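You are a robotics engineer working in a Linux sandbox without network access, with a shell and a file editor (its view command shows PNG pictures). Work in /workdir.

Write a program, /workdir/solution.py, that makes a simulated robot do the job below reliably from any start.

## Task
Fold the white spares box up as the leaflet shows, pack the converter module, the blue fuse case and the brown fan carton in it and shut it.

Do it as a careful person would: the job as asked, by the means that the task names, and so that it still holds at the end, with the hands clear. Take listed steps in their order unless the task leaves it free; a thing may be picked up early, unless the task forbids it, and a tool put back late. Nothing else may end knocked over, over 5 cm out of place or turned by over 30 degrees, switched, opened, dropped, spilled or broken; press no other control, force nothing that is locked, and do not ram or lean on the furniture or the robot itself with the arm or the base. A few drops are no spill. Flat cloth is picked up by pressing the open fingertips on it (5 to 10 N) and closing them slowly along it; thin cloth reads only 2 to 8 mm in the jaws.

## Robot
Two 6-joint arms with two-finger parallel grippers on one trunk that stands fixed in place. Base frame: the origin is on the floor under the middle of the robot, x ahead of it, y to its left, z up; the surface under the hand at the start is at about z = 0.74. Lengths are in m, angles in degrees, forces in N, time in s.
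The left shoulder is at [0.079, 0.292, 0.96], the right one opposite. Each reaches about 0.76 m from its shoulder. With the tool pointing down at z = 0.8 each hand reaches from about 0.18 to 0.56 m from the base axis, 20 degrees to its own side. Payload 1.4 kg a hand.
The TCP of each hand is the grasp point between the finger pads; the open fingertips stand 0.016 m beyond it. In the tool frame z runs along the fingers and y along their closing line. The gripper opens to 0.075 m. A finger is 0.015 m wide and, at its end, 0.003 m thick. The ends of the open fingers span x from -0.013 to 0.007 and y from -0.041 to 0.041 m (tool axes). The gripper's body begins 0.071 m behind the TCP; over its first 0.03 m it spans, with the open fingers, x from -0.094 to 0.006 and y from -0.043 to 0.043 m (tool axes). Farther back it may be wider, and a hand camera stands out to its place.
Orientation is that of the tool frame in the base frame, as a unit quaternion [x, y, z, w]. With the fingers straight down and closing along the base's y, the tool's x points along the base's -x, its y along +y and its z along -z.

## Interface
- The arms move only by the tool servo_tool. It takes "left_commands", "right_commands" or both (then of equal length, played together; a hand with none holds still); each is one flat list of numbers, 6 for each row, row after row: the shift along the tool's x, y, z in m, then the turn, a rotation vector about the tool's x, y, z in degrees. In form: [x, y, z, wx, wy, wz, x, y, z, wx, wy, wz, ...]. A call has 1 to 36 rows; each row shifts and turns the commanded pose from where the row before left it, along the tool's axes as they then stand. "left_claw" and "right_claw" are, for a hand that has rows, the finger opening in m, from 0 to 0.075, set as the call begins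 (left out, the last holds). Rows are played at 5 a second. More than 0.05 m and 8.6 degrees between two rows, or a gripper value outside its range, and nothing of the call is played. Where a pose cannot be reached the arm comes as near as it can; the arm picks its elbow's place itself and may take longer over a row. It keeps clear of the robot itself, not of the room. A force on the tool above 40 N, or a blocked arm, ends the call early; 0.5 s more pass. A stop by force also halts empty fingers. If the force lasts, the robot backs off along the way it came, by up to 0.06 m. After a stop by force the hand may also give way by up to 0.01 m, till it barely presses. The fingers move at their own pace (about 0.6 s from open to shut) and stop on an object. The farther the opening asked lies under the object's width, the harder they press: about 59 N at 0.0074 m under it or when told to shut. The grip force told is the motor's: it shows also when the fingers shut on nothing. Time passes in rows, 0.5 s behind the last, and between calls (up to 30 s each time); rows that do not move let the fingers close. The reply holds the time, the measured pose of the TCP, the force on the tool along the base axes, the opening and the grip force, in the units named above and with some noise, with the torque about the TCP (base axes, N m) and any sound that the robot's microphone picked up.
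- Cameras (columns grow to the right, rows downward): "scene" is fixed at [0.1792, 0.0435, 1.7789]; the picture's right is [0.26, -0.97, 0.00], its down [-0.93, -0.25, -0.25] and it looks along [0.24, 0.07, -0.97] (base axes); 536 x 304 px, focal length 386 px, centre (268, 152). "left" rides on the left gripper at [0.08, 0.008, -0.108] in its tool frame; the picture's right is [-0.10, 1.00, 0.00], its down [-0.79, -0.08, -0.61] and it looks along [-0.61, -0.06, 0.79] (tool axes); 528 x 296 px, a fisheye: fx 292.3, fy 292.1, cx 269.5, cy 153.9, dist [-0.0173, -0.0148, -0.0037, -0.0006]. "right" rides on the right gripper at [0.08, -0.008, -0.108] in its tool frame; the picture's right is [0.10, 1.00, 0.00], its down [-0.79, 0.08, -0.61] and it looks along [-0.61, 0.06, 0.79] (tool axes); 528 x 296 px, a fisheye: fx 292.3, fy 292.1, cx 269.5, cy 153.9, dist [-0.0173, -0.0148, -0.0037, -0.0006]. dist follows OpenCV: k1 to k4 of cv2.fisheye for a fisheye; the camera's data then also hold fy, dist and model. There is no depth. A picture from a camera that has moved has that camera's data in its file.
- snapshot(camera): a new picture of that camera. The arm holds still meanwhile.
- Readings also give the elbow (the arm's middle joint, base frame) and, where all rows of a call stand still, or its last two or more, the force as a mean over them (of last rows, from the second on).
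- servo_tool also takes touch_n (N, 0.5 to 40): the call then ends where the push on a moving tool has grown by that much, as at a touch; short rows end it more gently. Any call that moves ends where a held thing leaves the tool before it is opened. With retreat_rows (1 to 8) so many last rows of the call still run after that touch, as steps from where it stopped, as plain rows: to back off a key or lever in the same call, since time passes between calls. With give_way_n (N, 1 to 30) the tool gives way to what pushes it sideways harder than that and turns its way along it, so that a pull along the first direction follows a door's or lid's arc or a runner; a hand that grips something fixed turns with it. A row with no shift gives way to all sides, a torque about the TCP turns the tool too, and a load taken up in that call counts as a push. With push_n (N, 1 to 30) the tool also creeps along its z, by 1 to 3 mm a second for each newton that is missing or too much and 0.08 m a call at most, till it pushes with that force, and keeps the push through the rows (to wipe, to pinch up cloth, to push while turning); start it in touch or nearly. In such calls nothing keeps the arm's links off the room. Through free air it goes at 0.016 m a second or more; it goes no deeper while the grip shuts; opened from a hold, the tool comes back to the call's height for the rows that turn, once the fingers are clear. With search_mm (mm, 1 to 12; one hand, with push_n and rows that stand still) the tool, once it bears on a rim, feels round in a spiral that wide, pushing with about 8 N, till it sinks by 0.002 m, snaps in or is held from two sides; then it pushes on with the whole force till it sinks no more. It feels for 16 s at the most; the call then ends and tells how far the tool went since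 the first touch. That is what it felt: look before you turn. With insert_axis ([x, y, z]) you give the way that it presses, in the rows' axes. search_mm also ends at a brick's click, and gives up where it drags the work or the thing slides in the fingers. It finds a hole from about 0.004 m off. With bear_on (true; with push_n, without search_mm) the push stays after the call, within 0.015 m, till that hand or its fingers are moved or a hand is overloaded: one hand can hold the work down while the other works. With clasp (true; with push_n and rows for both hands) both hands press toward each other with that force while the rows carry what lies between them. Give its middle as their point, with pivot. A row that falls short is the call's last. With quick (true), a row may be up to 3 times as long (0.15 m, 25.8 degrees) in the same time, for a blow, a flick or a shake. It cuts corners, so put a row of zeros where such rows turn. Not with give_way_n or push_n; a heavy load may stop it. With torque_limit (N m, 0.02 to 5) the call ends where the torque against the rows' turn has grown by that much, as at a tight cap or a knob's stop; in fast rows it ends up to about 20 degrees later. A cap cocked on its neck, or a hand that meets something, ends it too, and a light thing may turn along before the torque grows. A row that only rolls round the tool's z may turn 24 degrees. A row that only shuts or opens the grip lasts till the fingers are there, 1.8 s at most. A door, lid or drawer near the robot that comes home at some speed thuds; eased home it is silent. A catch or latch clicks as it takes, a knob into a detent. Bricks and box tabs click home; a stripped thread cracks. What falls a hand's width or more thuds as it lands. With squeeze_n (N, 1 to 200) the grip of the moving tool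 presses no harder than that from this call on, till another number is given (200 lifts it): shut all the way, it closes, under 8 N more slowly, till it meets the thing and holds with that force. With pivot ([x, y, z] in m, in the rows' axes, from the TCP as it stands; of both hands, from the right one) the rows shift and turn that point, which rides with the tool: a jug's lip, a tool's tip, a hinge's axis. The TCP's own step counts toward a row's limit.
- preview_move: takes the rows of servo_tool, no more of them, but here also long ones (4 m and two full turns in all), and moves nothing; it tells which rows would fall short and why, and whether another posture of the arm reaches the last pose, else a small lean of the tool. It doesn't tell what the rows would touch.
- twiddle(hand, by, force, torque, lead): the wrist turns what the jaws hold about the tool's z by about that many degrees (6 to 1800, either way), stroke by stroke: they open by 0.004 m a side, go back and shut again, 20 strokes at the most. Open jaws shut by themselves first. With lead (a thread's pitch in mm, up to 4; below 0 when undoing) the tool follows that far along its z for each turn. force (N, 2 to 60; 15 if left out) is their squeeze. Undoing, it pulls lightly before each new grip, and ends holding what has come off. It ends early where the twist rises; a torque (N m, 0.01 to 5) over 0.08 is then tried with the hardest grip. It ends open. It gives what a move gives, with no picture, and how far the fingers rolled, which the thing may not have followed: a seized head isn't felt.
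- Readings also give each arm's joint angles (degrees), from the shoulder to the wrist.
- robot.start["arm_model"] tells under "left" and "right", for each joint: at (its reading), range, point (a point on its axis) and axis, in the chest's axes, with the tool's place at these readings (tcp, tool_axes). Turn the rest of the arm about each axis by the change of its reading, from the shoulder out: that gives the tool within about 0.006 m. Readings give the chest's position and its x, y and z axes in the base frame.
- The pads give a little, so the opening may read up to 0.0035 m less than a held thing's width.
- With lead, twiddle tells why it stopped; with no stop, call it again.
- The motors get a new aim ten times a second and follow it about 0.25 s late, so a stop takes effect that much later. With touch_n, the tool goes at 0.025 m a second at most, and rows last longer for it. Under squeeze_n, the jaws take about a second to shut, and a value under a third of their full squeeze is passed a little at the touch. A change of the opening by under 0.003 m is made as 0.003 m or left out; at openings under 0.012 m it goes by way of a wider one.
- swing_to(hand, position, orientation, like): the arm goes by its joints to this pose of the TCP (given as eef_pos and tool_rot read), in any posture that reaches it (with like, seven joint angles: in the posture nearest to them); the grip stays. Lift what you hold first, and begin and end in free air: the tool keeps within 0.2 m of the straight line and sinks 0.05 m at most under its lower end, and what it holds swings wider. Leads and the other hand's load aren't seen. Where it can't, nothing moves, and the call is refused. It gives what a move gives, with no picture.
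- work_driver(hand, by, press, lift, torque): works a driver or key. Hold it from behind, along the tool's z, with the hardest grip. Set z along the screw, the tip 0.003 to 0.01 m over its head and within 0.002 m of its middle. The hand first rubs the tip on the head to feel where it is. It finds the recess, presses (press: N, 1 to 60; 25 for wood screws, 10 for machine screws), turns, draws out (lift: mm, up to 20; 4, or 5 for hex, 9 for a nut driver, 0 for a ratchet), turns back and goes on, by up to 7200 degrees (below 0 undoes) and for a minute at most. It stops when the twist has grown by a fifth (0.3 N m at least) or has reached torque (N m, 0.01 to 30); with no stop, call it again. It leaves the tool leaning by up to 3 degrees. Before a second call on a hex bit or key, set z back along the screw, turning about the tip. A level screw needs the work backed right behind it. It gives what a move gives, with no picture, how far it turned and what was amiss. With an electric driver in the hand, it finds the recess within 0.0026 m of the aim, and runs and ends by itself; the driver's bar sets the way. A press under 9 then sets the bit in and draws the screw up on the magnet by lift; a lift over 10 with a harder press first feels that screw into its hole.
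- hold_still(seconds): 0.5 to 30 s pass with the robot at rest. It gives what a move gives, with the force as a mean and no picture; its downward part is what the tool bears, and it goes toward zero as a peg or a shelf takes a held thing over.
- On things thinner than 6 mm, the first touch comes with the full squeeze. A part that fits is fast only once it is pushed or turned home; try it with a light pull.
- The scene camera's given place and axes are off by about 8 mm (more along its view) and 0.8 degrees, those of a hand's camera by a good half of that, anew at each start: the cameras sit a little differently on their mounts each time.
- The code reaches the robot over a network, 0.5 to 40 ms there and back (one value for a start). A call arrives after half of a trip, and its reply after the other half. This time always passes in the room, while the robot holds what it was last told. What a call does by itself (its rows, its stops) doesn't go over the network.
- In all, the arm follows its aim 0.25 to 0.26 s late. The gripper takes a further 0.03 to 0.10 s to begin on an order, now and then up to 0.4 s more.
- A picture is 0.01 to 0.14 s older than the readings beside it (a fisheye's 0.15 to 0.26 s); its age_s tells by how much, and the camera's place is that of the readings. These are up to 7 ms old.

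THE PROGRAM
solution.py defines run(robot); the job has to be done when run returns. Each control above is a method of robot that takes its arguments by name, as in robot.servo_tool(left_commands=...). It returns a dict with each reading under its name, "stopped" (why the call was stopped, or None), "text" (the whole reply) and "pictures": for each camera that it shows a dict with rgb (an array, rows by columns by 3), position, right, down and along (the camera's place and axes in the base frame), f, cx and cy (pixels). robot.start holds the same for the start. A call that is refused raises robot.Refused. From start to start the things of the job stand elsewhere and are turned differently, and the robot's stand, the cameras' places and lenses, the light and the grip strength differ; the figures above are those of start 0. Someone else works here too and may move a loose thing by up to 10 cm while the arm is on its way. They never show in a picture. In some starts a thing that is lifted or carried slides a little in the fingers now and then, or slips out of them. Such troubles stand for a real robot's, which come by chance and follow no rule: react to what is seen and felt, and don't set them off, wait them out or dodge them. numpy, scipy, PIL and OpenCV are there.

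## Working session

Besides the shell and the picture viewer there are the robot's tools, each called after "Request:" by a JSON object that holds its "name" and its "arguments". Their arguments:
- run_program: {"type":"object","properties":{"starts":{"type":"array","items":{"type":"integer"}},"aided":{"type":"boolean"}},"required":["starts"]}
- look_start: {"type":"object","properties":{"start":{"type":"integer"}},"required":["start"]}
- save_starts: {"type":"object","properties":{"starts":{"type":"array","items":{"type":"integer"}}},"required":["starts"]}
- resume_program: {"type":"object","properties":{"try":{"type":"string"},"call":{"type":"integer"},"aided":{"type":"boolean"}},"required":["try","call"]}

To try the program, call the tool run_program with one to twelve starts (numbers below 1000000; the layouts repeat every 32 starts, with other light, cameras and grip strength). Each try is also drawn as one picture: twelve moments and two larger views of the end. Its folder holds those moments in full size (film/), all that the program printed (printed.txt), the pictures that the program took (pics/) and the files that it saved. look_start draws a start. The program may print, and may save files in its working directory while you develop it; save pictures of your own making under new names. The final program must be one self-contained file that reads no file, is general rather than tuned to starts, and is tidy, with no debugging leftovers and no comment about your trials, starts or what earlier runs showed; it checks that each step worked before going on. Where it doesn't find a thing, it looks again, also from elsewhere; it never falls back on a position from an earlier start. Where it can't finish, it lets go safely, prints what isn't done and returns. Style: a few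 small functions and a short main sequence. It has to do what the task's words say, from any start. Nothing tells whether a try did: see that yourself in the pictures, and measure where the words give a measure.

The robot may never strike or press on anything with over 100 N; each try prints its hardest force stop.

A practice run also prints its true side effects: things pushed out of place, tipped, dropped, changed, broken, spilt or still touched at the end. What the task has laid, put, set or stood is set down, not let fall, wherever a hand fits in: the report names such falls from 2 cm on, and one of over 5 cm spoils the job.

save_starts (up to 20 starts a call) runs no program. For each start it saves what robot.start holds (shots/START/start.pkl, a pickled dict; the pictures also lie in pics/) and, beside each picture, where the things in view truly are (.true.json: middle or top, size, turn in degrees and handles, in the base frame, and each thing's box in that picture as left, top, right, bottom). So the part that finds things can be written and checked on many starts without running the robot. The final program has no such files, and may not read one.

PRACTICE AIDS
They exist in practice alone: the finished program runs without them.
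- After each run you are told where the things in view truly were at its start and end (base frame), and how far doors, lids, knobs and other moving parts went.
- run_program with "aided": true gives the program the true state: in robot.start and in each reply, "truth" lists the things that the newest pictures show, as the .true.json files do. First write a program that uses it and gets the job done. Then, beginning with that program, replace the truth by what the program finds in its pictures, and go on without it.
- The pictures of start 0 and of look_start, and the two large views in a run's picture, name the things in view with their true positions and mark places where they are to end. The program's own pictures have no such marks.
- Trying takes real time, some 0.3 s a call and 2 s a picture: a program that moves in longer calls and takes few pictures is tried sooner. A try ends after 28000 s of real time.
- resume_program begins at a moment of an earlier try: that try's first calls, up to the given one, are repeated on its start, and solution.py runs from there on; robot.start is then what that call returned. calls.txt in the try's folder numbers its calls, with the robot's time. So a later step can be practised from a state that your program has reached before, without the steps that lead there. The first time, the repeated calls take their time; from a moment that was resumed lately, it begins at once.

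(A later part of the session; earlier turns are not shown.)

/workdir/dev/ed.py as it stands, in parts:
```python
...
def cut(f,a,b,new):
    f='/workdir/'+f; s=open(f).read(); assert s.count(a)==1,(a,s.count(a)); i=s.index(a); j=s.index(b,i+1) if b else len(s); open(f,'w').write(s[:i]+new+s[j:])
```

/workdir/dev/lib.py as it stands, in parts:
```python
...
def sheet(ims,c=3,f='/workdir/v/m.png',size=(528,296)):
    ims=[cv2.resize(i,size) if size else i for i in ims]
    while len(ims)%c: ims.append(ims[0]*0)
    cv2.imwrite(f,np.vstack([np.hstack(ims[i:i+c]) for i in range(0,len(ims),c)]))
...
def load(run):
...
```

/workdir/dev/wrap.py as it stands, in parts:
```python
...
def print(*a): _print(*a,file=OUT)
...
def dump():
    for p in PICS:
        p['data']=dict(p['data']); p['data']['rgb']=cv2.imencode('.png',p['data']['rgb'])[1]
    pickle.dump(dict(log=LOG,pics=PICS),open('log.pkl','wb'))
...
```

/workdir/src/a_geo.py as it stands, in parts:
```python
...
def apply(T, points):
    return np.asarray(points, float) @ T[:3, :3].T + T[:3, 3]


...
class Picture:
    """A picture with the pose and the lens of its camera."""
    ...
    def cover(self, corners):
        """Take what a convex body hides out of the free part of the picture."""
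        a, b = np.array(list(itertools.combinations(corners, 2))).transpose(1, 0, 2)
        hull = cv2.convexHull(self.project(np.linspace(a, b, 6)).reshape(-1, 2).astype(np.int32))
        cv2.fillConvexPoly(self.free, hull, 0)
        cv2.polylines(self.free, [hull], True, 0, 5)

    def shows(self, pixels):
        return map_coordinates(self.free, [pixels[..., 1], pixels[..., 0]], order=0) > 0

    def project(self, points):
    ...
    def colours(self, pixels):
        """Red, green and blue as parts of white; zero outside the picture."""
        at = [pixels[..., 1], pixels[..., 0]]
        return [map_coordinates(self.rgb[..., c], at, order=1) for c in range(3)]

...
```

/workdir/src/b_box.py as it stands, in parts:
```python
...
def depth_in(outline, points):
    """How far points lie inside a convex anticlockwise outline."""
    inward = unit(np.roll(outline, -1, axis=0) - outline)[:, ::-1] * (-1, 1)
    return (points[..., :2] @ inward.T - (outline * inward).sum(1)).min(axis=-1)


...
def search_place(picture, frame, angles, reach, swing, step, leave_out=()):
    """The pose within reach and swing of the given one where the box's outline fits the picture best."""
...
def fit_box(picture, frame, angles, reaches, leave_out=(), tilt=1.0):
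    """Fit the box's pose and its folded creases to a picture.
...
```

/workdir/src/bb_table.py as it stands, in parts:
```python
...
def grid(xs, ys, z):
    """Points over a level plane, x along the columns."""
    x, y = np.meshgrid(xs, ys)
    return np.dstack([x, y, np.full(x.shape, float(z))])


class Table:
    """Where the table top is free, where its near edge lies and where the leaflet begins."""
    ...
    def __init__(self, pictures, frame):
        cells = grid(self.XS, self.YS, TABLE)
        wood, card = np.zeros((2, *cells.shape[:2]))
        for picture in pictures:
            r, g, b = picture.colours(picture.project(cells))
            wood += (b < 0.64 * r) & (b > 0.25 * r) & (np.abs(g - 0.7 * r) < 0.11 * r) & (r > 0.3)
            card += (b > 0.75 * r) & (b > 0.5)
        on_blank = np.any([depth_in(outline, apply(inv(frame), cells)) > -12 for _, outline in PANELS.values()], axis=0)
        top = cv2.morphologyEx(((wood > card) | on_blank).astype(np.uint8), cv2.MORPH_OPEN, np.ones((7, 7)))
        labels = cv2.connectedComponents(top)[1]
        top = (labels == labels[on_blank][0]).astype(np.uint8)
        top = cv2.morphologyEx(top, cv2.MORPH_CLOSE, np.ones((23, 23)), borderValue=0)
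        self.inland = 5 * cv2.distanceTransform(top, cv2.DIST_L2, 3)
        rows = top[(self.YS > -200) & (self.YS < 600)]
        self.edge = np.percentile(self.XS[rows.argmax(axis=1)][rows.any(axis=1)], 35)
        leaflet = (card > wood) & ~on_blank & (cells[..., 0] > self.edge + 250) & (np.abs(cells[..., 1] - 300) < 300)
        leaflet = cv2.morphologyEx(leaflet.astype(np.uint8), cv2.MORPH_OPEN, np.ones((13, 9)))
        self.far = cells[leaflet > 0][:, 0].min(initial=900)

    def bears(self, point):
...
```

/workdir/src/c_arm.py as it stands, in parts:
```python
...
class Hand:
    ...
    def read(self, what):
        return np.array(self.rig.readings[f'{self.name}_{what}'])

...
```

```bash
cd /workdir; for s in 22 7 23 20; do echo "=== $s"; tail -n 28 runs/106_start$s/out.txt | cut -c1-220; done
```

```text
=== 22
## 28 survey t=58 real 49 
converter [ 576. -331.   -3.]/[ 584. -330.   -4.] blue [ 380. -222.   83.]/[ 383. -219.   83.] brown [ 588. -244.    1.]/[ 595. -240.   97.]
table 275.0 675.0
30 slide [ 508.  161. -172.] [375. 240.]
47 turn [ 425.  212. -168.] -192 True [413. 212. 167.]
57 turn [397. 209. 169.] -169 True [374. 219. 144.]
59 slide [351. 219. 148.] [375. 240.]
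76 turn [370. 236. 149.] -149 True [413. 193. 124.]
85 STOP left hand out of reach, approached as far as the arm canrow 2 (row 2: the arm can't take that pose from this posture ['stroke:1025', 'go:639', 'play:634']
87 turn [420. 189. 125.] -125 True [444. 133. 100.]
91 slide [454. 103.  96.] [405. 190.]
108 turn [412. 183.  99.] -99 True [408. 122.  74.]
110 slide [409. 110.  74.] [405. 190.]
127 turn [407. 183.  78.] -78 True [381. 127.  53.]
136 turn [371. 124.  56.] -56 True [327.  82.  31.]
137 HEARD thud
138 l MISS [(1, 0.01), (5, 0.06), (2, 0.02)] [327  82  31] e[ -88    9    0 -128] 
140 l MISS [(5, 0.05), (9, 0.14), (6, 0.11)] [327  82  31] e[ -88    9    0 -128] 
142 l MISS [(6, 0.05), (1, 0.01), (4, 0.05)] [327  82  31] e[ -88    9    0 -128] 
TROUBLE the box is not to be seen
=== 7
44 turn [467. 233.  27.] -27 True [429. 293.   2.]
53 turn [427. 304.   6.] -6 True [413. 303.  -0.]
55 slide [409. 306.   1.] [380 250]
67 drag converter module [416. -41.] [ 405. -120.]
77 drag brown fan carton [514. -86.] [ 520. -120.]
88 drag blue fuse case [695. -40.] [ 555. -220.]
## 100 make_room t=186 real 145 
converter [ 405. -117.    3.]/[ 402. -105. -176.] blue [ 561. -215.   38.]/[ 562. -203.   38.] brown [ 522. -111.  -37.]/[ 520. -101.  -35.]
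117 l see [(137, 0.93)] [387 253  -2] e[-1 -8  1 -1] sR 10/12
134 l see [(138, 0.93)] [380 254  -2] e[-2 -8  0 -1] sR 19/20
146 STOP stopped in row 7 (left hand): the force on the tool passed its limit at 40 N (the readings are from after the stop) ['ratchet:1237', 'go:771', 'play:634']
154 l see [(135, 0.92)] [373 255  -4] e[-1 -8  0 -1] sR 28/29
171 l see [(135, 0.92)] [361 256  -4] e[-1 -8  1 -1] sR 33/34
171 slide [361. 256.  -4.] [380 250]
198 l see [(137, 0.93)] [368 255  -4] e[-2 -7  0 -1] sR 41/43
217 l see [(134, 0.92)] [370 254  -4] e[-1 -8  1 -1] sR 73/74
244 l see [(126, 0.92)] [369 256  -4] e[-2 -6  0 -1] sR 81/82
244 slide [369. 256.  -4.] [420 250]
267 l see [(107, 0.96)] [366 254  -5] e[ 1  1  4 -2] sR 68/54 sL 0/-1
267 slide [366. 254.  -5.] [420 250]
294 l see [(118, 0.99)] [370 245  -3] e[-1 -3  1 -1] sL 0/-1
294 slide [370. 245.  -3.] [420 250]
312 HEARD thud
318 l MISS [(0, 0.0), (9, 0.13), (1, 0.02)] [418 246   0] e[   6 -271    0  -38] 
320 l MISS [(0, 0.0), (0, 0.0), (4, 0.05)] [418 246   0] e[   6 -271    0  -38] 
322 l MISS [(0, 0.0), (0, 0.0), (0, 0.0)] [418 246   0] e[   6 -271    0  -38] 
324 l MISS [(6, 0.05), (3, 0.03), (0, 0.0)] [418 246   0] e[   6 -271    0  -38] 
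TROUBLE the box is not to be seen
=== 23
763 carry [381.  46.   3.] [415  50   0]
790 l see [(145, 0.93)] [411  54   0] e[27  1 -1  1] wL 12/16
806 l see [(147, 0.93)] [411  54   0] e[28  2 -1  1] wL 23/24
823 l see [(156, 0.98)] [412  53   0] e[27  2 -1  1] wL 29/25
841 l see [(160, 0.99)] [414  52  -1] e[27  3  0  1] wL 33/31
858 l see [(152, 0.97)] [413  52  -2] e[26  3  0  0] wL 73/73
884 l see [(183, 0.96)] [412  50  -2] e[26  1  1  0] wL 92/94
900 l see [(156, 0.98)] [419  38  -2] e[31 -2  2  0] fl 18/20
917 l see [(166, 0.99)] [418  31  -2] e[30 -2  2  0] fl 30/31
935 l see [(159, 0.98)] [418  26  -2] e[30 -2  2  0] fl 72/73
960 l see [(215, 1.0)] [418  29  -1] e[30  0  3  1] fl 91/91
## 960 crease_lid t=1972 real 1564 fl 91 iw 96 wt 84 fw 90 wR 92 wL 94 efL 90 efR 90 ebR 83 ebL 82 sR 89 sL 89
981 r see [(156, 0.83)] [406  20  -3] e[17 -4 -1  0] bw 30/30 lid 8/5
## 981 raise_lid t=2037 real 1622 fl 65 iw 94 wt 85 lid 5 fw 90 wR 92 wL 94 efL 90 efR 90 bw 30 ebR 85 ebL 84 sR 89 sL 89
## 1056 pack_parts t=2136 real 1699 fl 65 iw 94 wt 85 lid 5 fw 90 wR 92 wL 94 efL 90 efR 90 bw 30 ebR 85 ebL 84 sR 89 sL 89
converter [376.  53.  -4.]/[361.  58. 177.] blue [371.  -4.  -2.]/[356.   1.  -3.] brown [454.   8.  -3.]/[439.  12. 177.]
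1061 r MISS [(163, 0.74), (179, 0.72), (165, 0.76)] [418  19  -2] e[29 -4  0  1] 
## 1095 swing_lid_over t=2204 real 1757 fl 66 iw 95 wt 84 lid 56 fw 90 wR 92 wL 94 efL 90 efR 90 bw 90 ebR 90 ebL 90 sR 89 sL 89
## 1111 tuck_flap t=2221 real 1773 fl 127 iw 95 wt 84 lid 69 fw 90 wR 92 wL 93 efL 90 efR 90 bw 85 ebR 89 ebL 89 sR 89 sL 89
## 1114 press_lid t=2256 real 1803 fl 117 iw 95 wt 84 lid 70 fw 90 wR 92 wL 93 efL 90 efR 90 bw 85 ebR 89 ebL 89 sR 89 sL 89
1119 r MISS [(144, 0.72), (144, 0.72), (145, 0.72)] [397  14  -3] e[14 12 -4 -3] bw 90/47 lid 90/38
1121 r MISS [(117, 0.68), (117, 0.68), (118, 0.69)] [397  14  -3] e[14 12 -4 -3] bw 90/47 lid 90/38
1123 r MISS [(75, 0.64), (76, 0.64), (76, 0.64)] [397  14  -3] e[14 12 -4 -3] lid 90/38
1125 r MISS [(168, 0.79), (168, 0.79), (168, 0.79)] [397  14  -3] e[14 12 -4 -3] bw 51/47 lid 50/38
1127 r MISS [(88, 0.71), (89, 0.71), (95, 0.74), (130, 0.63)] [397  14  -3] e[14 12 -4 -3] bw 51/47 lid 50/38
1129 r MISS [(84, 0.83), (83, 0.81), (81, 0.8)] [397  14  -3] e[14 12 -4 -3] lid 50/38
1131 r MISS [(118, 0.63), (177, 0.79), (177, 0.79), (194, 0.75)] [397  14  -3] e[14 12 -4 -3] bw 51/47 lid 50/38
TROUBLE the box is not to be seen
=== 20
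422 l see [(304, 0.95)] [411 269   2] e[ 6  1 -1  0] ebL 84/84
442 l see [(244, 0.94)] [410 266   2] e[ 6 -1  0  0] efL 83/84
## 446 fold_ears t=1047 real 799 efL 84 ebL 84 sL 82 ebR 84 sR 82 efR 85
446 slide [409. 268.   2.] [400 176]
454 slide [402. 193.   0.] [400 176]
477 l see [(93, 0.87)] [401 177   0] e[ 6 -1  0  0] iw 9/7
## 562 crease_top t=1212 real 933 iw 8 efL 83 wt 58 fw 9 ebL 84 sL 82 ebR 84 sR 81 efR 84
## 606 raise_front t=1272 real 989 iw 8 efL 84 wt 58 fw 47 ebL 84 sL 80 ebR 83 sR 81 efR 85
## 639 roll_over t=1300 real 1020 iw 116 efL 91 wt 16 fw 90 ebL 84 sL 84 ebR 83 sR 92 efR 99
## 649 pinch_home t=1328 real 1052 iw 69 efL 84 wt 43 fw 52 ebL 84 sL 82 ebR 83 sR 82 efR 85
## 653 front_stands=False t=1337 real 1061 iw 69 efL 84 wt 43 fw 52 ebL 84 sL 82 ebR 83 sR 82 efR 85
## 689 raise_front t=1394 real 1119 iw 65 efL 84 wt 37 fw 52 ebL 84 sL 82 ebR 83 sR 82 efR 85
## 718 roll_over t=1418 real 1145 iw 88 efL 91 wt 23 fw 60 ebL 84 sL 82 ebR 83 sR 82 efR 91
721 STOP stopped in row 19 (right hand): the held thing left the tool ['pinch_home:1434', 'go:639', 'play:634']
## 729 pinch_home t=1447 real 1192 iw 22 efL 84 wt 23 fw 52 ebL 84 sL 78 ebR 83 sR 79 efR 85
737 l MISS [(123, 0.75), (124, 0.75), (123, 0.74)] [404 183   0] e[ 9 14 -1  3] fw 90/52 wt 90/23 iw 90/22 sR 90/79 sL 90/78
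## 739 front_stands=False t=1464 real 1208 iw 22 efL 84 wt 23 fw 52 ebL 84 sL 78 ebR 83 sR 79 efR 85
## 771 raise_front t=1518 real 1268 iw 34 efL 84 wt 31 fw 52 ebL 84 sL 78 ebR 83 sR 78 efR 85
801 STOP stopped in row 1 (left hand): the force on the tool passed its limit at 40 N (the readings are from after the stop) ['follow:802', 'go:771', 'play:634']
## 804 roll_over t=1547 real 1299 iw 105 efL 90 wt 70 fw 90 ebL 83 sL 88 ebR 83 sR 88 efR 90
## 814 pinch_home t=1573 real 1330 iw 62 efL 84 wt 32 fw 53 ebL 83 sL 82 ebR 83 sR 82 efR 85
## 822 front_stands=False t=1586 real 1341 iw 62 efL 84 wt 31 fw 53 ebL 83 sL 82 ebR 83 sR 82 efR 85
## 855 raise_front t=1640 real 1380 iw 62 efL 84 wt 31 fw 53 ebL 83 sL 81 ebR 83 sR 81 efR 85
## 884 roll_over t=1664 real 1400 iw 82 efL 90 wt 31 fw 52 ebL 83 sL 81 ebR 83 sR 81 efR 90
887 STOP stopped in row 10 (right hand): the held thing left the tool ['pinch_home:1434', 'go:639', 'play:634']
## 895 pinch_home t=1691 real 1433 iw 23 efL 84 wt 21 fw 52 ebL 83 sL 80 ebR 83 sR 80 efR 85
## 903 front_stands=False t=1703 real 1442 iw 23 efL 84 wt 21 fw 52 ebL 83 sL 80 ebR 83 sR 80 efR 85
TROUBLE the front wall's tabs don't catch
```

```bash
cd /workdir && head -n 8 runs/106_start7/out.txt | cut -c1-200; cat dev/lb.py; cat dev/lg.py; cat dev/lib.py; cat dev/sm.py
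```

```text
## 28 survey t=58 real 53 
converter [412. -43.   3.]/[ 410.  -32. -176.] blue [691. -43.  38.]/[692. -27.  38.] brown [514. -87. -36.]/[510. -74. -35.]
table 235.0 735.0
30 slide [512. 196.  30.] [460 240]
44 turn [467. 233.  27.] -27 True [429. 293.   2.]
53 turn [427. 304.   6.] -6 True [413. 303.  -0.]
55 slide [409. 306.   1.] [380 250]
67 drag converter module [416. -41.] [ 405. -120.]
"""lb.py run first last hand [keys]: fingertips in the TRUE box frame (corrected by the first line's error), compact"""
exec(open('/workdir/dev/lib.py').read())
run,a,b,h=sys.argv[1],int(sys.argv[2]),int(sys.argv[3]),sys.argv[4]; keys=sys.argv[5:]; k=int(h=='r'); nm=('left','right')[k]; last=None
for l in pickle.load(open(glob.glob('/workdir/runs/%s*/log.pkl'%run)[0],'rb'))['log']:
    if a<=l['n']<=b and 'clock' in l['r']:
        r=l['r']; g=1000*r[nm+'_finger_gap']; T=inv(l['frame'])@l['poses'][k]; t=apply(T,[[0,g/2,TIP],[0,-g/2,TIP]])
        i=lambda v:' '.join('%d'%round(x) for x in v); B=inv(l['frame'])@tframe(l['box'])
        s='[%s|%s] F(%s) box(%s)%s '%(i(t[0][1:]),i(t[1][1:]),i(r[nm+'_force'][1:]),i(place_of(B)),' T%d'%l['box']['tilt'] if l['box'].get('tilt') else '')+' '.join('%s%.0f'%(x,l['ang'][x]) for x in keys if x in l['ang'])
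        key=(np.round(t[:,1:]/3).tolist(),[round(l['ang'].get(x,0)/2) for x in keys])
        if key!=last: print(l['n'],s)
        last=key
"""lg.py run first last hand [keys]: fingertips in the believed box frame"""
exec(open('/workdir/dev/lib.py').read())
run,a,b,h=sys.argv[1],int(sys.argv[2]),int(sys.argv[3]),sys.argv[4]; keys=sys.argv[5:]; k=int(h=='r'); nm=('left','right')[k]
for l in pickle.load(open(glob.glob('/workdir/runs/%s*/log.pkl'%run)[0],'rb'))['log']:
    if a<=l['n']<=b and 'clock' in l['r']:
        r=l['r']; g=1000*r[nm+'_finger_gap']; T=inv(l['frame'])@l['poses'][k]; t=apply(T,[[0,g/2,TIP],[0,-g/2,TIP]]); c=apply(inv(l['frame'])@l['cmds'][k],[0,0,0])-apply(inv(l['frame'])@pose(1000*np.array(r[nm+'_eef_pos'])),[0,0,0])
        i=lambda v:' '.join('%d'%round(x) for x in v)
        print(l['n'],[f for f in l['by'] if f not in('call','play','go','<module>','wait','act')][-1][:6],'[%s|%s]'%(i(t[0]),i(t[1])),'g%.0f f%.0f'%(g,r[nm+'_grasp_force']),'z(%s)'%i(T[:2,2]*57.3),'F(%s)'%i(r[nm+'_force']),'lag%.0f'%np.linalg.norm(c),' '.join('%s%.0f'%(x,l['ang'][x]) for x in keys if x in l['ang']),'STOP' if r.get('stopped') else '')
import glob,pickle,time,json,sys,os
SRC=os.environ.get('SRC','/workdir/src')
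exec(compile(''.join(open(f).read() for f in sorted(glob.glob(SRC+'/[a-z]*_*.py'))),'ALL','exec'))
np.set_printoptions(precision=1,suppress=True,linewidth=220)
KEY=dict(zip('fw wt iw bw lid fl sR efR ebR wR sL efL ebL wL'.split(),NAMES[1:])); ABB={v:k for k,v in KEY.items()}
SHORT={'white spares box left side':'sL','white spares box right side':'sR','white spares box left front ear':'efL','white spares box right front ear':'efR',
'white spares box left back ear':'ebL','white spares box right back ear':'ebR','white spares box front wall':'fw','white spares box wall top':'wt','white spares box inner wall':'iw',
'white spares box back wall':'bw','white spares box lid':'lid','white spares box left lid wing':'wL','white spares box right lid wing':'wR','white spares box lid flap':'fl','white spares box':'box'}
def draw(p,frame,angles,tag=''):
    im=p.data['rgb'][:,:,::-1].copy(); im[p.free==0]+=np.uint8([40,0,0])*(im[p.free==0]<200); e=Edges(p,frame,angles); f,seen,n,br=e.find(p,frame,angles,2.5)
    for u,k in zip(p.project(e.points(frame,angles)),f): cv2.circle(im,(int(u[0]*16),int(u[1]*16)),16,(255,0,0) if k else (0,0,255),-1,cv2.LINE_AA,4)
    cv2.putText(im,tag,(4,14),0,.5,(0,255,0),1); return im
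def sheet(ims,c=3,f='/workdir/v/m.png',size=(528,296)):
    ims=[cv2.resize(i,size) if size else i for i in ims]
    while len(ims)%c: ims.append(ims[0]*0)
    cv2.imwrite(f,np.vstack([np.hstack(ims[i:i+c]) for i in range(0,len(ims),c)]))
def shot_truth(i):
    T={}
    for f in glob.glob('/workdir/shots/%d/pics/*.true.json'%i):
        d=json.load(open(f)); d=d if isinstance(d,list) else d.get('things',d)
        for t in d: T[SHORT.get(t['name'],t['name'])]=t
    return T
def tframe(t): return on_table(t['centre'][0]*1000,t['centre'][1]*1000,t['yaw'])
def load(run):
    L=pickle.load(open(glob.glob('/workdir/runs/%s*/log.pkl'%run)[0],'rb'))
    for p in L['pics']:
        p['data']['rgb']=cv2.imdecode(p['data']['rgb'],1); p['pic']=Picture(p['data'],p['camera'],p.get('white'))
        if p['pose'] is not None:
            gap=1000*[l for l in L['log'] if l['n']<=p['n'] and 'clock' in l['r']][-1]['r'][p['cam']+'_finger_gap'] if 'gap' not in p else p['gap']
            for side in(1,-1): p['pic'].cover(apply(p['pose'],(FINGER+[0,gap/2,0])*[1,side,1]))
            p['pic'].cover(apply(p['pose'],PALM))
    return L
"""sm.py run [first last]: short summary of out.txt"""
import sys,glob,re
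a,b=(int(x) for x in sys.argv[2:4]) if len(sys.argv)>3 else (0,1e9)
for f in sorted(glob.glob('/workdir/runs/%s*/out.txt'%sys.argv[1])):
    o=[];last=None;n=0
    for l in open(f):
        l=l.strip(); m=re.match(r'(?:## )?(\d+) ',l)
        if m: n=int(m.group(1))
        if not a<=n<=b: continue
        if l.startswith('##'): w=l.split(); o.append('\n #%s %s %s'%(w[1],w[2],w[3])); last=None
        elif 'STOP' in l:
            why='F40' if 'force on' in l else 'blk' if 'blocked' in l else 'left' if 'held' in l or 'left the' in l else 'reach' if 'reach' in l else l[9:70]
            o.append('%d!%s(%s)'%(n,why,','.join(x for x in re.findall(r"'(\w+):",l) if x not in('go','play','act','wait'))))
        elif 'MISS' in l: o.append('%dMISS'%n)
        elif ' see ' in l:
            for k,e,t in re.findall(r'(\w+) (-?\d+)/(-?\d+)',l): o.append((k+':' if k!=last else '')+(t if abs(int(e)-int(t))<4 else '%s/%s@%d'%(e,t,n))); last=k
        elif ' slide ' in l: o.append('S')
        elif ' carry ' in l: o.append('C')
        elif ' turn ' in l: o.append('T')
        elif ' drag ' in l: o.append('D'+l.split()[2][:2])
        elif l.startswith(('conv','table')): pass
        else: o.append(l[:150])
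    print(f.split('/')[-2],' '.join(o))
```

View /workdir/runs/106_start7/film.png

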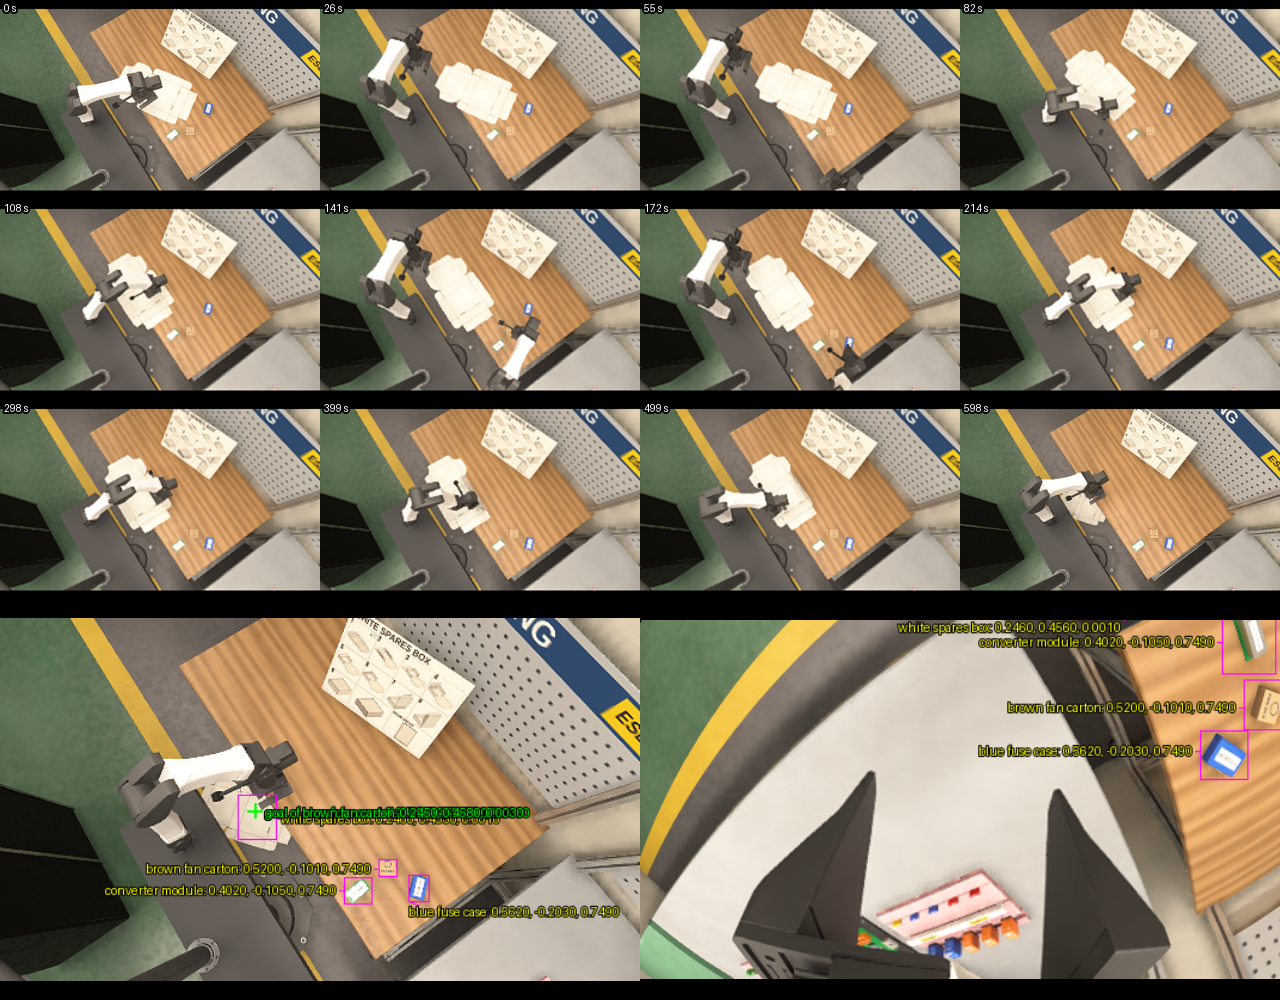

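```bash
cd /workdir && ls runs | tail -60 | tr '\n' ' '; ls shots | tr '\n' ' '; cat > dev/t_tab.py <<'EOF'
exec(open('/workdir/dev/lib.py').read())
ims=[]
for run in sys.argv[1:]:
    L=load(run); st=pickle.load(open(sorted(glob.glob('/workdir/runs/%s*/state_*.pkl'%run),key=lambda f:int(f.split('_')[-1][:-4]))[0],'rb'))
    t=st['table']; top=(t['inland']>0).astype(np.uint8)*255
    im=cv2.cvtColor(top,cv2.COLOR_GRAY2BGR); c=int((t['edge']-100)/5); im[:,c]=(0,0,255)
    cells=grid(Table.XS,Table.YS,TABLE); row=[im]
    for p in [p for p in L['pics'] if p['n']<=st['n']]:
        pic=p['pic']; row.append(np.clip(np.dstack(pic.colours(pic.project(cells)))[:,:,::-1]*220,0,255).astype(np.uint8))
    row=row[:14]
    while len(row)<14: row.append(im*0)
    ims+= [np.hstack(row[:7]),np.hstack(row[7:])]
cv2.imwrite('/workdir/v/m.png',np.vstack(ims))
EOF
python dev/t_tab.py 106_start7 106_start22
```

```text
077_start9 078_start20 078_start27 078_start9 079_start0 079_start10 079_start18 079_start22 079_start28 079_start6 080_start0 080_start18 080_start22 080_start6 081_start18 081_start22 081_start6 082_start0 083_start0 083_start18 083_start28 083_start6 083_start7 084_start18 085_start18 086_start18 087_start18 088_start18 089_start18 090_start18 091_start18 092_start18 093_start18 094_start0 094_start22 094_start28 094_start6 094_start7 095_start28 096_start28 097_start28 098_start28 099_start0 099_start12 099_start22 099_start28 099_start6 099_start7 100_start6 101_start0 102_start0 103_start0 104_start0 105_start6 106_start18 106_start20 106_start22 106_start23 106_start7 106_start9 0 1 10 11 12 13 14 15 16 17 18 19 2 20 21 22 23 24 25 26 27 28 29 3 30 31 4 5 6 7 8 9 
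```

View /workdir/v/m.png

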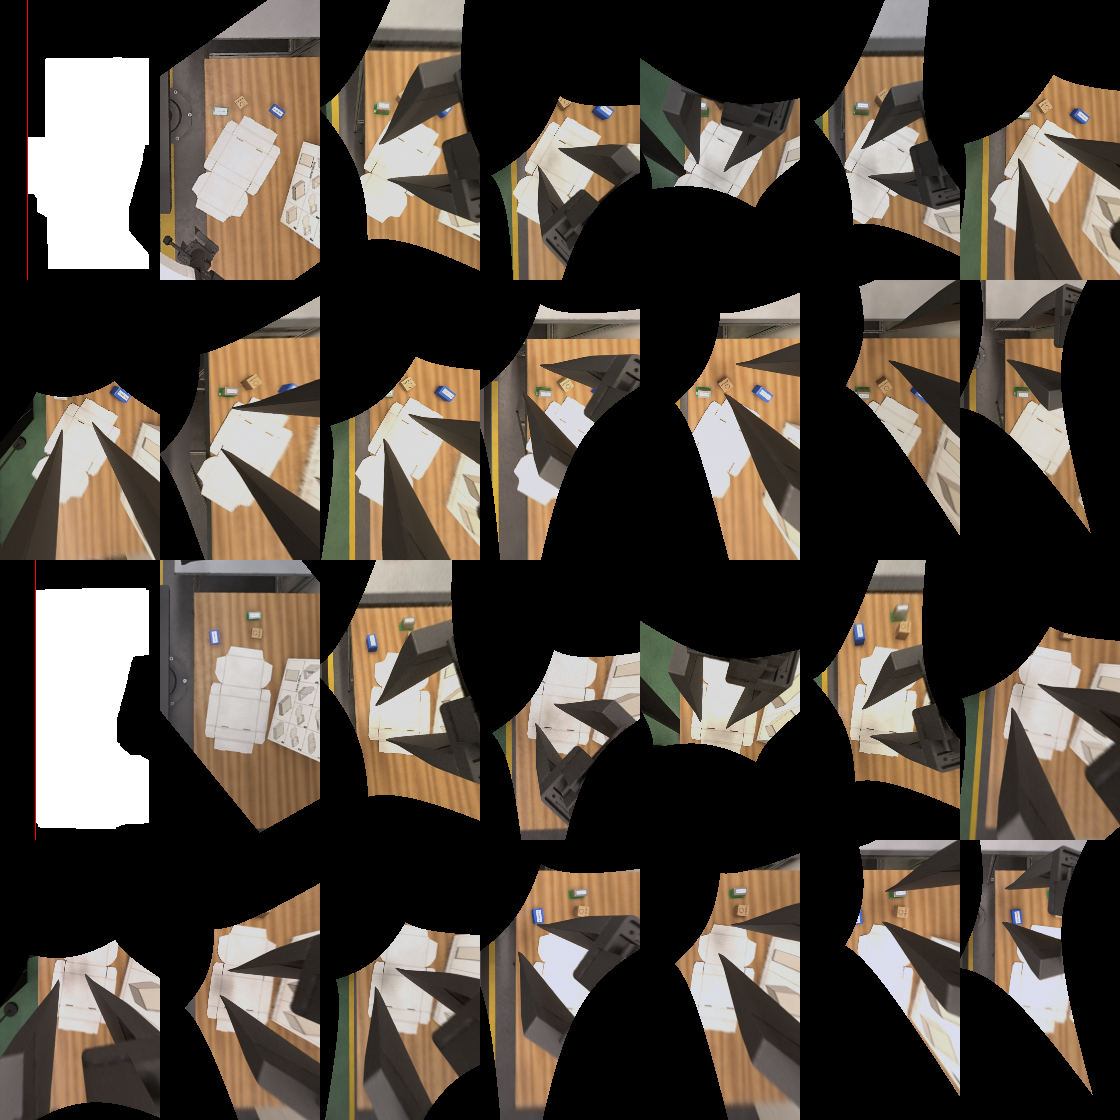

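```bash
cd /workdir && cat dev/ed.py && cat > /tmp/e1.py <<'EOF'
exec(open('/workdir/dev/ed.py').read())
cut('bb_table.py',"        cells = grid(self.XS, self.YS, TABLE)\n        wood, card","        leaflet = (card > wood)",
"""        cells = grid(self.XS, self.YS, TABLE)
        wood, card, seen = np.zeros((3, *cells.shape[:2]))
        for picture in pictures:
            pixels = picture.project(cells)
            r, g, b = picture.colours(pixels) * picture.shows(pixels)
            wood += (b < 0.64 * r) & (b > 0.25 * r) & (np.abs(g - 0.7 * r) < 0.11 * r) & (r > 0.3)
            card += (b > 0.75 * r) & (b > 0.5)
            seen += r > 0
        on_blank = np.any([depth_in(outline, apply(inv(frame), cells)) > -12 for _, outline in PANELS.values()], axis=0)
        bare = ~on_blank & (np.abs(cells[..., 1] - 200) < 400)
        lead = ((wood * bare).sum(0) / ((seen * bare).sum(0) + 1) - 0.5)[self.XS < 500]
        self.edge = self.XS[lead.cumsum().argmin() + 1]
        top = ((wood > card) | on_blank) & (cells[..., 0] >= self.edge)
        labels = cv2.connectedComponents(cv2.morphologyEx(top.astype(np.uint8), cv2.MORPH_OPEN, np.ones((7, 7))))[1]
        top = (labels == labels[on_blank].max()).astype(np.uint8)
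        top = cv2.morphologyEx(top, cv2.MORPH_CLOSE, np.ones((23, 23)), borderValue=0)
        self.inland = 5 * cv2.distanceTransform(top, cv2.DIST_L2, 3)
""")
EOF
python /tmp/e1.py; sed -n 12,40p src/bb_table.py; ls runs/*/log.pkl | wc -l
```

```text
def sub(f,*pairs):
    f='/workdir/'+f; s=open(f).read()
    for a,b in pairs:
        assert s.count(a)==1,(f,a,s.count(a)); s=s.replace(a,b)
    open(f,'w').write(s)
def cut(f,a,b,new):
    f='/workdir/'+f; s=open(f).read(); assert s.count(a)==1,(a,s.count(a)); i=s.index(a); j=s.index(b,i+1) if b else len(s); open(f,'w').write(s[:i]+new+s[j:])
    """Where the table top is free, where its near edge lies and where the leaflet begins."""
    XS, YS = np.arange(100, 900, 5), np.arange(-600, 800, 5)

    def __init__(self, pictures, frame):
        cells = grid(self.XS, self.YS, TABLE)
        wood, card = np.zeros((2, *cells.shape[:2]))
        for picture in pictures:
            r, g, b = picture.colours(picture.project(cells))
            wood += (b < 0.64 * r) & (b > 0.25 * r) & (np.abs(g - 0.7 * r) < 0.11 * r) & (r > 0.3)
            card += (b > 0.75 * r) & (b > 0.5)
        on_blank = np.any([depth_in(outline, apply(inv(frame), cells)) > -12 for _, outline in PANELS.values()], axis=0)
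        top = cv2.morphologyEx(((wood > card) | on_blank).astype(np.uint8), cv2.MORPH_OPEN, np.ones((7, 7)))
        labels = cv2.connectedComponents(top)[1]
        top = (labels == labels[on_blank][0]).astype(np.uint8)
        top = cv2.morphologyEx(top, cv2.MORPH_CLOSE, np.ones((23, 23)), borderValue=0)
        self.inland = 5 * cv2.distanceTransform(top, cv2.DIST_L2, 3)
        rows = top[(self.YS > -200) & (self.YS < 600)]
        self.edge = np.percentile(self.XS[rows.argmax(axis=1)][rows.any(axis=1)], 35)
        leaflet = (card > wood) & ~on_blank & (cells[..., 0] > self.edge + 250) & (np.abs(cells[..., 1] - 300) < 300)
        leaflet = cv2.morphologyEx(leaflet.astype(np.uint8), cv2.MORPH_OPEN, np.ones((13, 9)))
        self.far = cells[leaflet > 0][:, 0].min(initial=900)

    def bears(self, point):
        """Whether a finger can be set on the table at a point."""
        inland = self.inland[np.abs(self.YS - point[1]).argmin(), np.abs(self.XS - point[0]).argmin()]
        return inland > 20 and self.edge + 20 < point[0] < self.far - 30


class Part:
132Traceback (most recent call last):
  File "/tmp/e1.py", line 2, in <module>
    cut('bb_table.py',"        cells = grid(self.XS, self.YS, TABLE)\n        wood, card","        leaflet = (card > wood)",
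    ~~~^^^^^^^^^^^^^^^^^^^^^^^^^^^^^^^^^^^^^^^^^^^^^^^^^^^^^^^^^^^^^^^^^^^^^^^^^^^^^^^^^^^^^^^^^^^^^^^^^^^^^^^^^^^^^^^^^^^^^
    """        cells = grid(self.XS, self.YS, TABLE)
    ^^^^^^^^^^^^^^^^^^^^^^^^^^^^^^^^^^^^^^^^^^^^^^^^
    ...<15 lines>...
            self.inland = 5 * cv2.distanceTransform(top, cv2.DIST_L2, 3)
            ^^^^^^^^^^^^^^^^^^^^^^^^^^^^^^^^^^^^^^^^^^^^^^^^^^^^^^^^^^^^
    """)
    ^^^^
  File "<string>", line 7, in cut
FileNotFoundError: [Errno 2] No such file or directory: '/workdir/bb_table.py'
```

```bash
cd /workdir && sed -i "s#cut('bb_table.py'#cut('src/bb_table.py'#" /tmp/e1.py && python /tmp/e1.py && cat > dev/t_tab.py <<'EOF'
exec(open('/workdir/dev/lib.py').read())
ims=[];done=set()
for d in sorted(glob.glob('/workdir/runs/*/log.pkl'))[::-1]:
    run=d.split('/')[-2]; k=run.split('start')[1]
    if k in done or not glob.glob('/workdir/runs/%s/state_[23]?.pkl'%run): continue
    st=pickle.load(open(sorted(glob.glob('/workdir/runs/%s/state_[23]?.pkl'%run))[0],'rb'))
    if not st.get('table'): continue
    L=pickle.load(open(d,'rb')); L['pics']=[p for p in L['pics'] if p['n']<=st['n']]; pickle.dump(L,open('/tmp/log.pkl','wb'))
    frame=st['rig']['frame']; pics=[]
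    for p in L['pics']:
        p['data']['rgb']=cv2.imdecode(p['data']['rgb'],1); pic=Picture(p['data'],p['camera'],p.get('white'))
        if p['pose'] is not None:
            for side in(1,-1): pic.cover(apply(p['pose'],(FINGER+[0,p['gap']/2,0])*[1,side,1]))
            pic.cover(apply(p['pose'],PALM))
            if 'fit' in p:
                if not p['ok']: continue
                pic.camera=frame@inv(p['fit'][0])@pic.camera
        else:
            A=dict.fromkeys(NAMES[1:],0.0); f=search_place(pic,frame,A,30,8,5); b=fit_box(pic,f,A,(5,3,2))[0]; pic.camera=frame@inv(b)@pic.camera
        pics.append(pic)
    done.add(k); t=Table(pics,frame); print(run,st['table']['edge'],t.edge,st['table']['far'],t.far,flush=True)
    cells=grid(Table.XS,Table.YS,TABLE); pic=[p for p in pics if p.data.get('model')!='fisheye'][0]
    im=np.clip(np.dstack(pic.colours(pic.project(cells)))[:,:,::-1]*220,0,255).astype(np.uint8).copy()
    cv2.drawContours(im,cv2.findContours((t.inland>0).astype(np.uint8),cv2.RETR_LIST,cv2.CHAIN_APPROX_NONE)[0],-1,(255,0,0)); im[::3,int((t.edge-100)/5)]=(0,0,255); ims.append(im)
sheet(ims,8,size=None)
EOF
python dev/t_tab.py
```

```text
106_start9 191.5 225 585.0 585.0
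106_start7 235.0 340 735.0 735.0
106_start23 170.0 200 605.0 605.0
106_start22 275.0 285 675.0 675.0
106_start20 235.0 245 675.0 675.0
106_start18 265.0 270 750.0 750.0
099_start6 165.0 175 550.0 555.0
099_start28 175.0 180 580.0 580.0
099_start12 275.0 320 710.0 710.0
099_start0 215.0 215 600.0 600.0Traceback (most recent call last):
  File "/workdir/dev/t_tab.py", line 6, in <module>
    st=pickle.load(open(sorted(glob.glob('/workdir/runs/%s/state_[23]?.pkl'%run))[0],'rb'))
EOFError: Ran out of input
```

View /workdir/v/m.png

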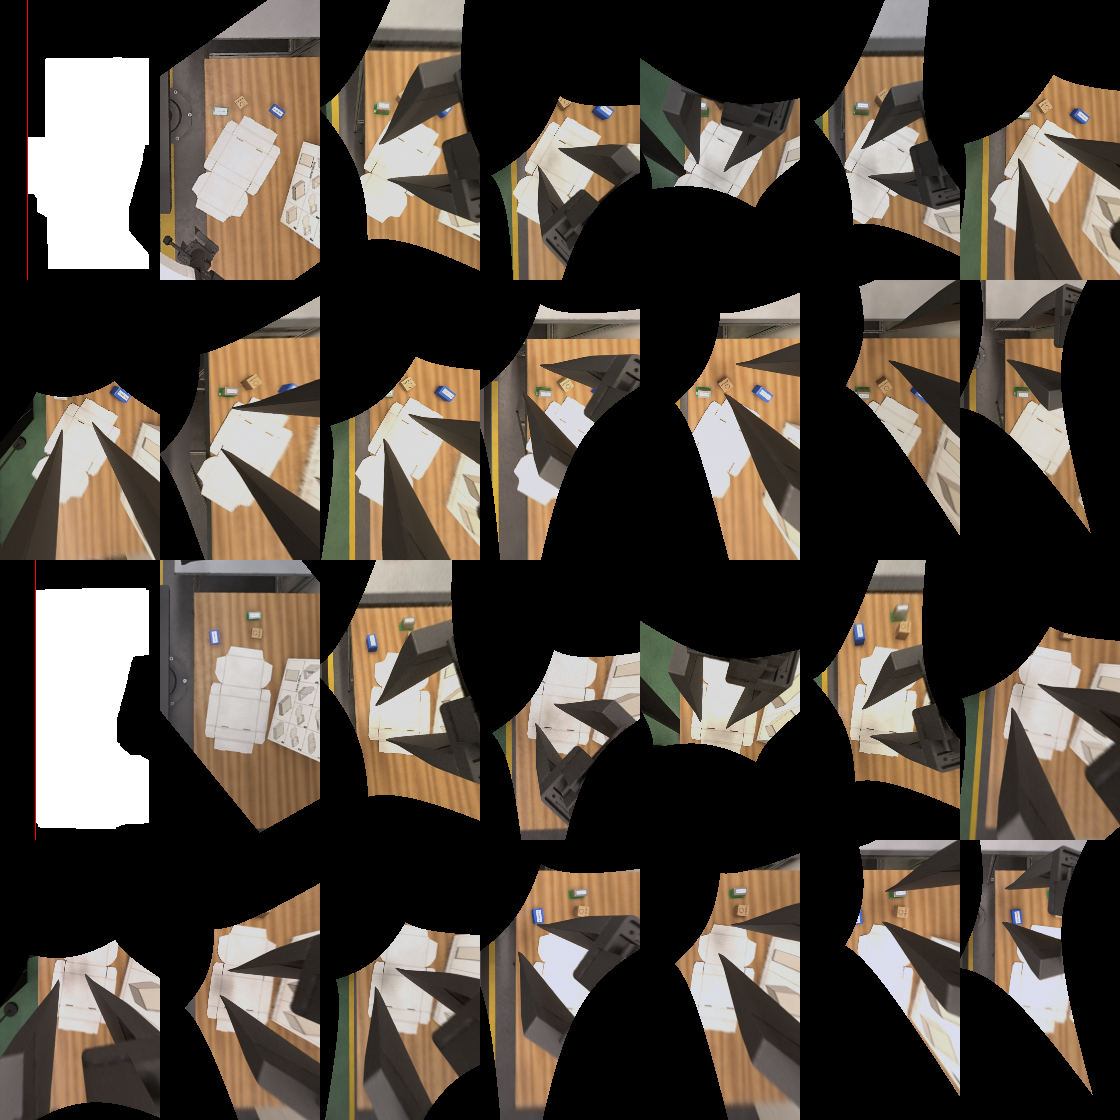

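```bash
cd /workdir && sed -i "s#if k in done or not#if k in done or run<'094' or not#" dev/t_tab.py && python dev/t_tab.py >/dev/null && python -c "
import cv2; a=cv2.imread('v/m.png'); ims=[a[280*(i//8):280*(i//8)+280,160*(i%8):160*(i%8)+80] for i in range(10)]
import numpy as np; cv2.imwrite('v/m.png',cv2.resize(np.hstack(ims),None,fx=1.8,fy=1.8))"
```

```text
(no output)
```

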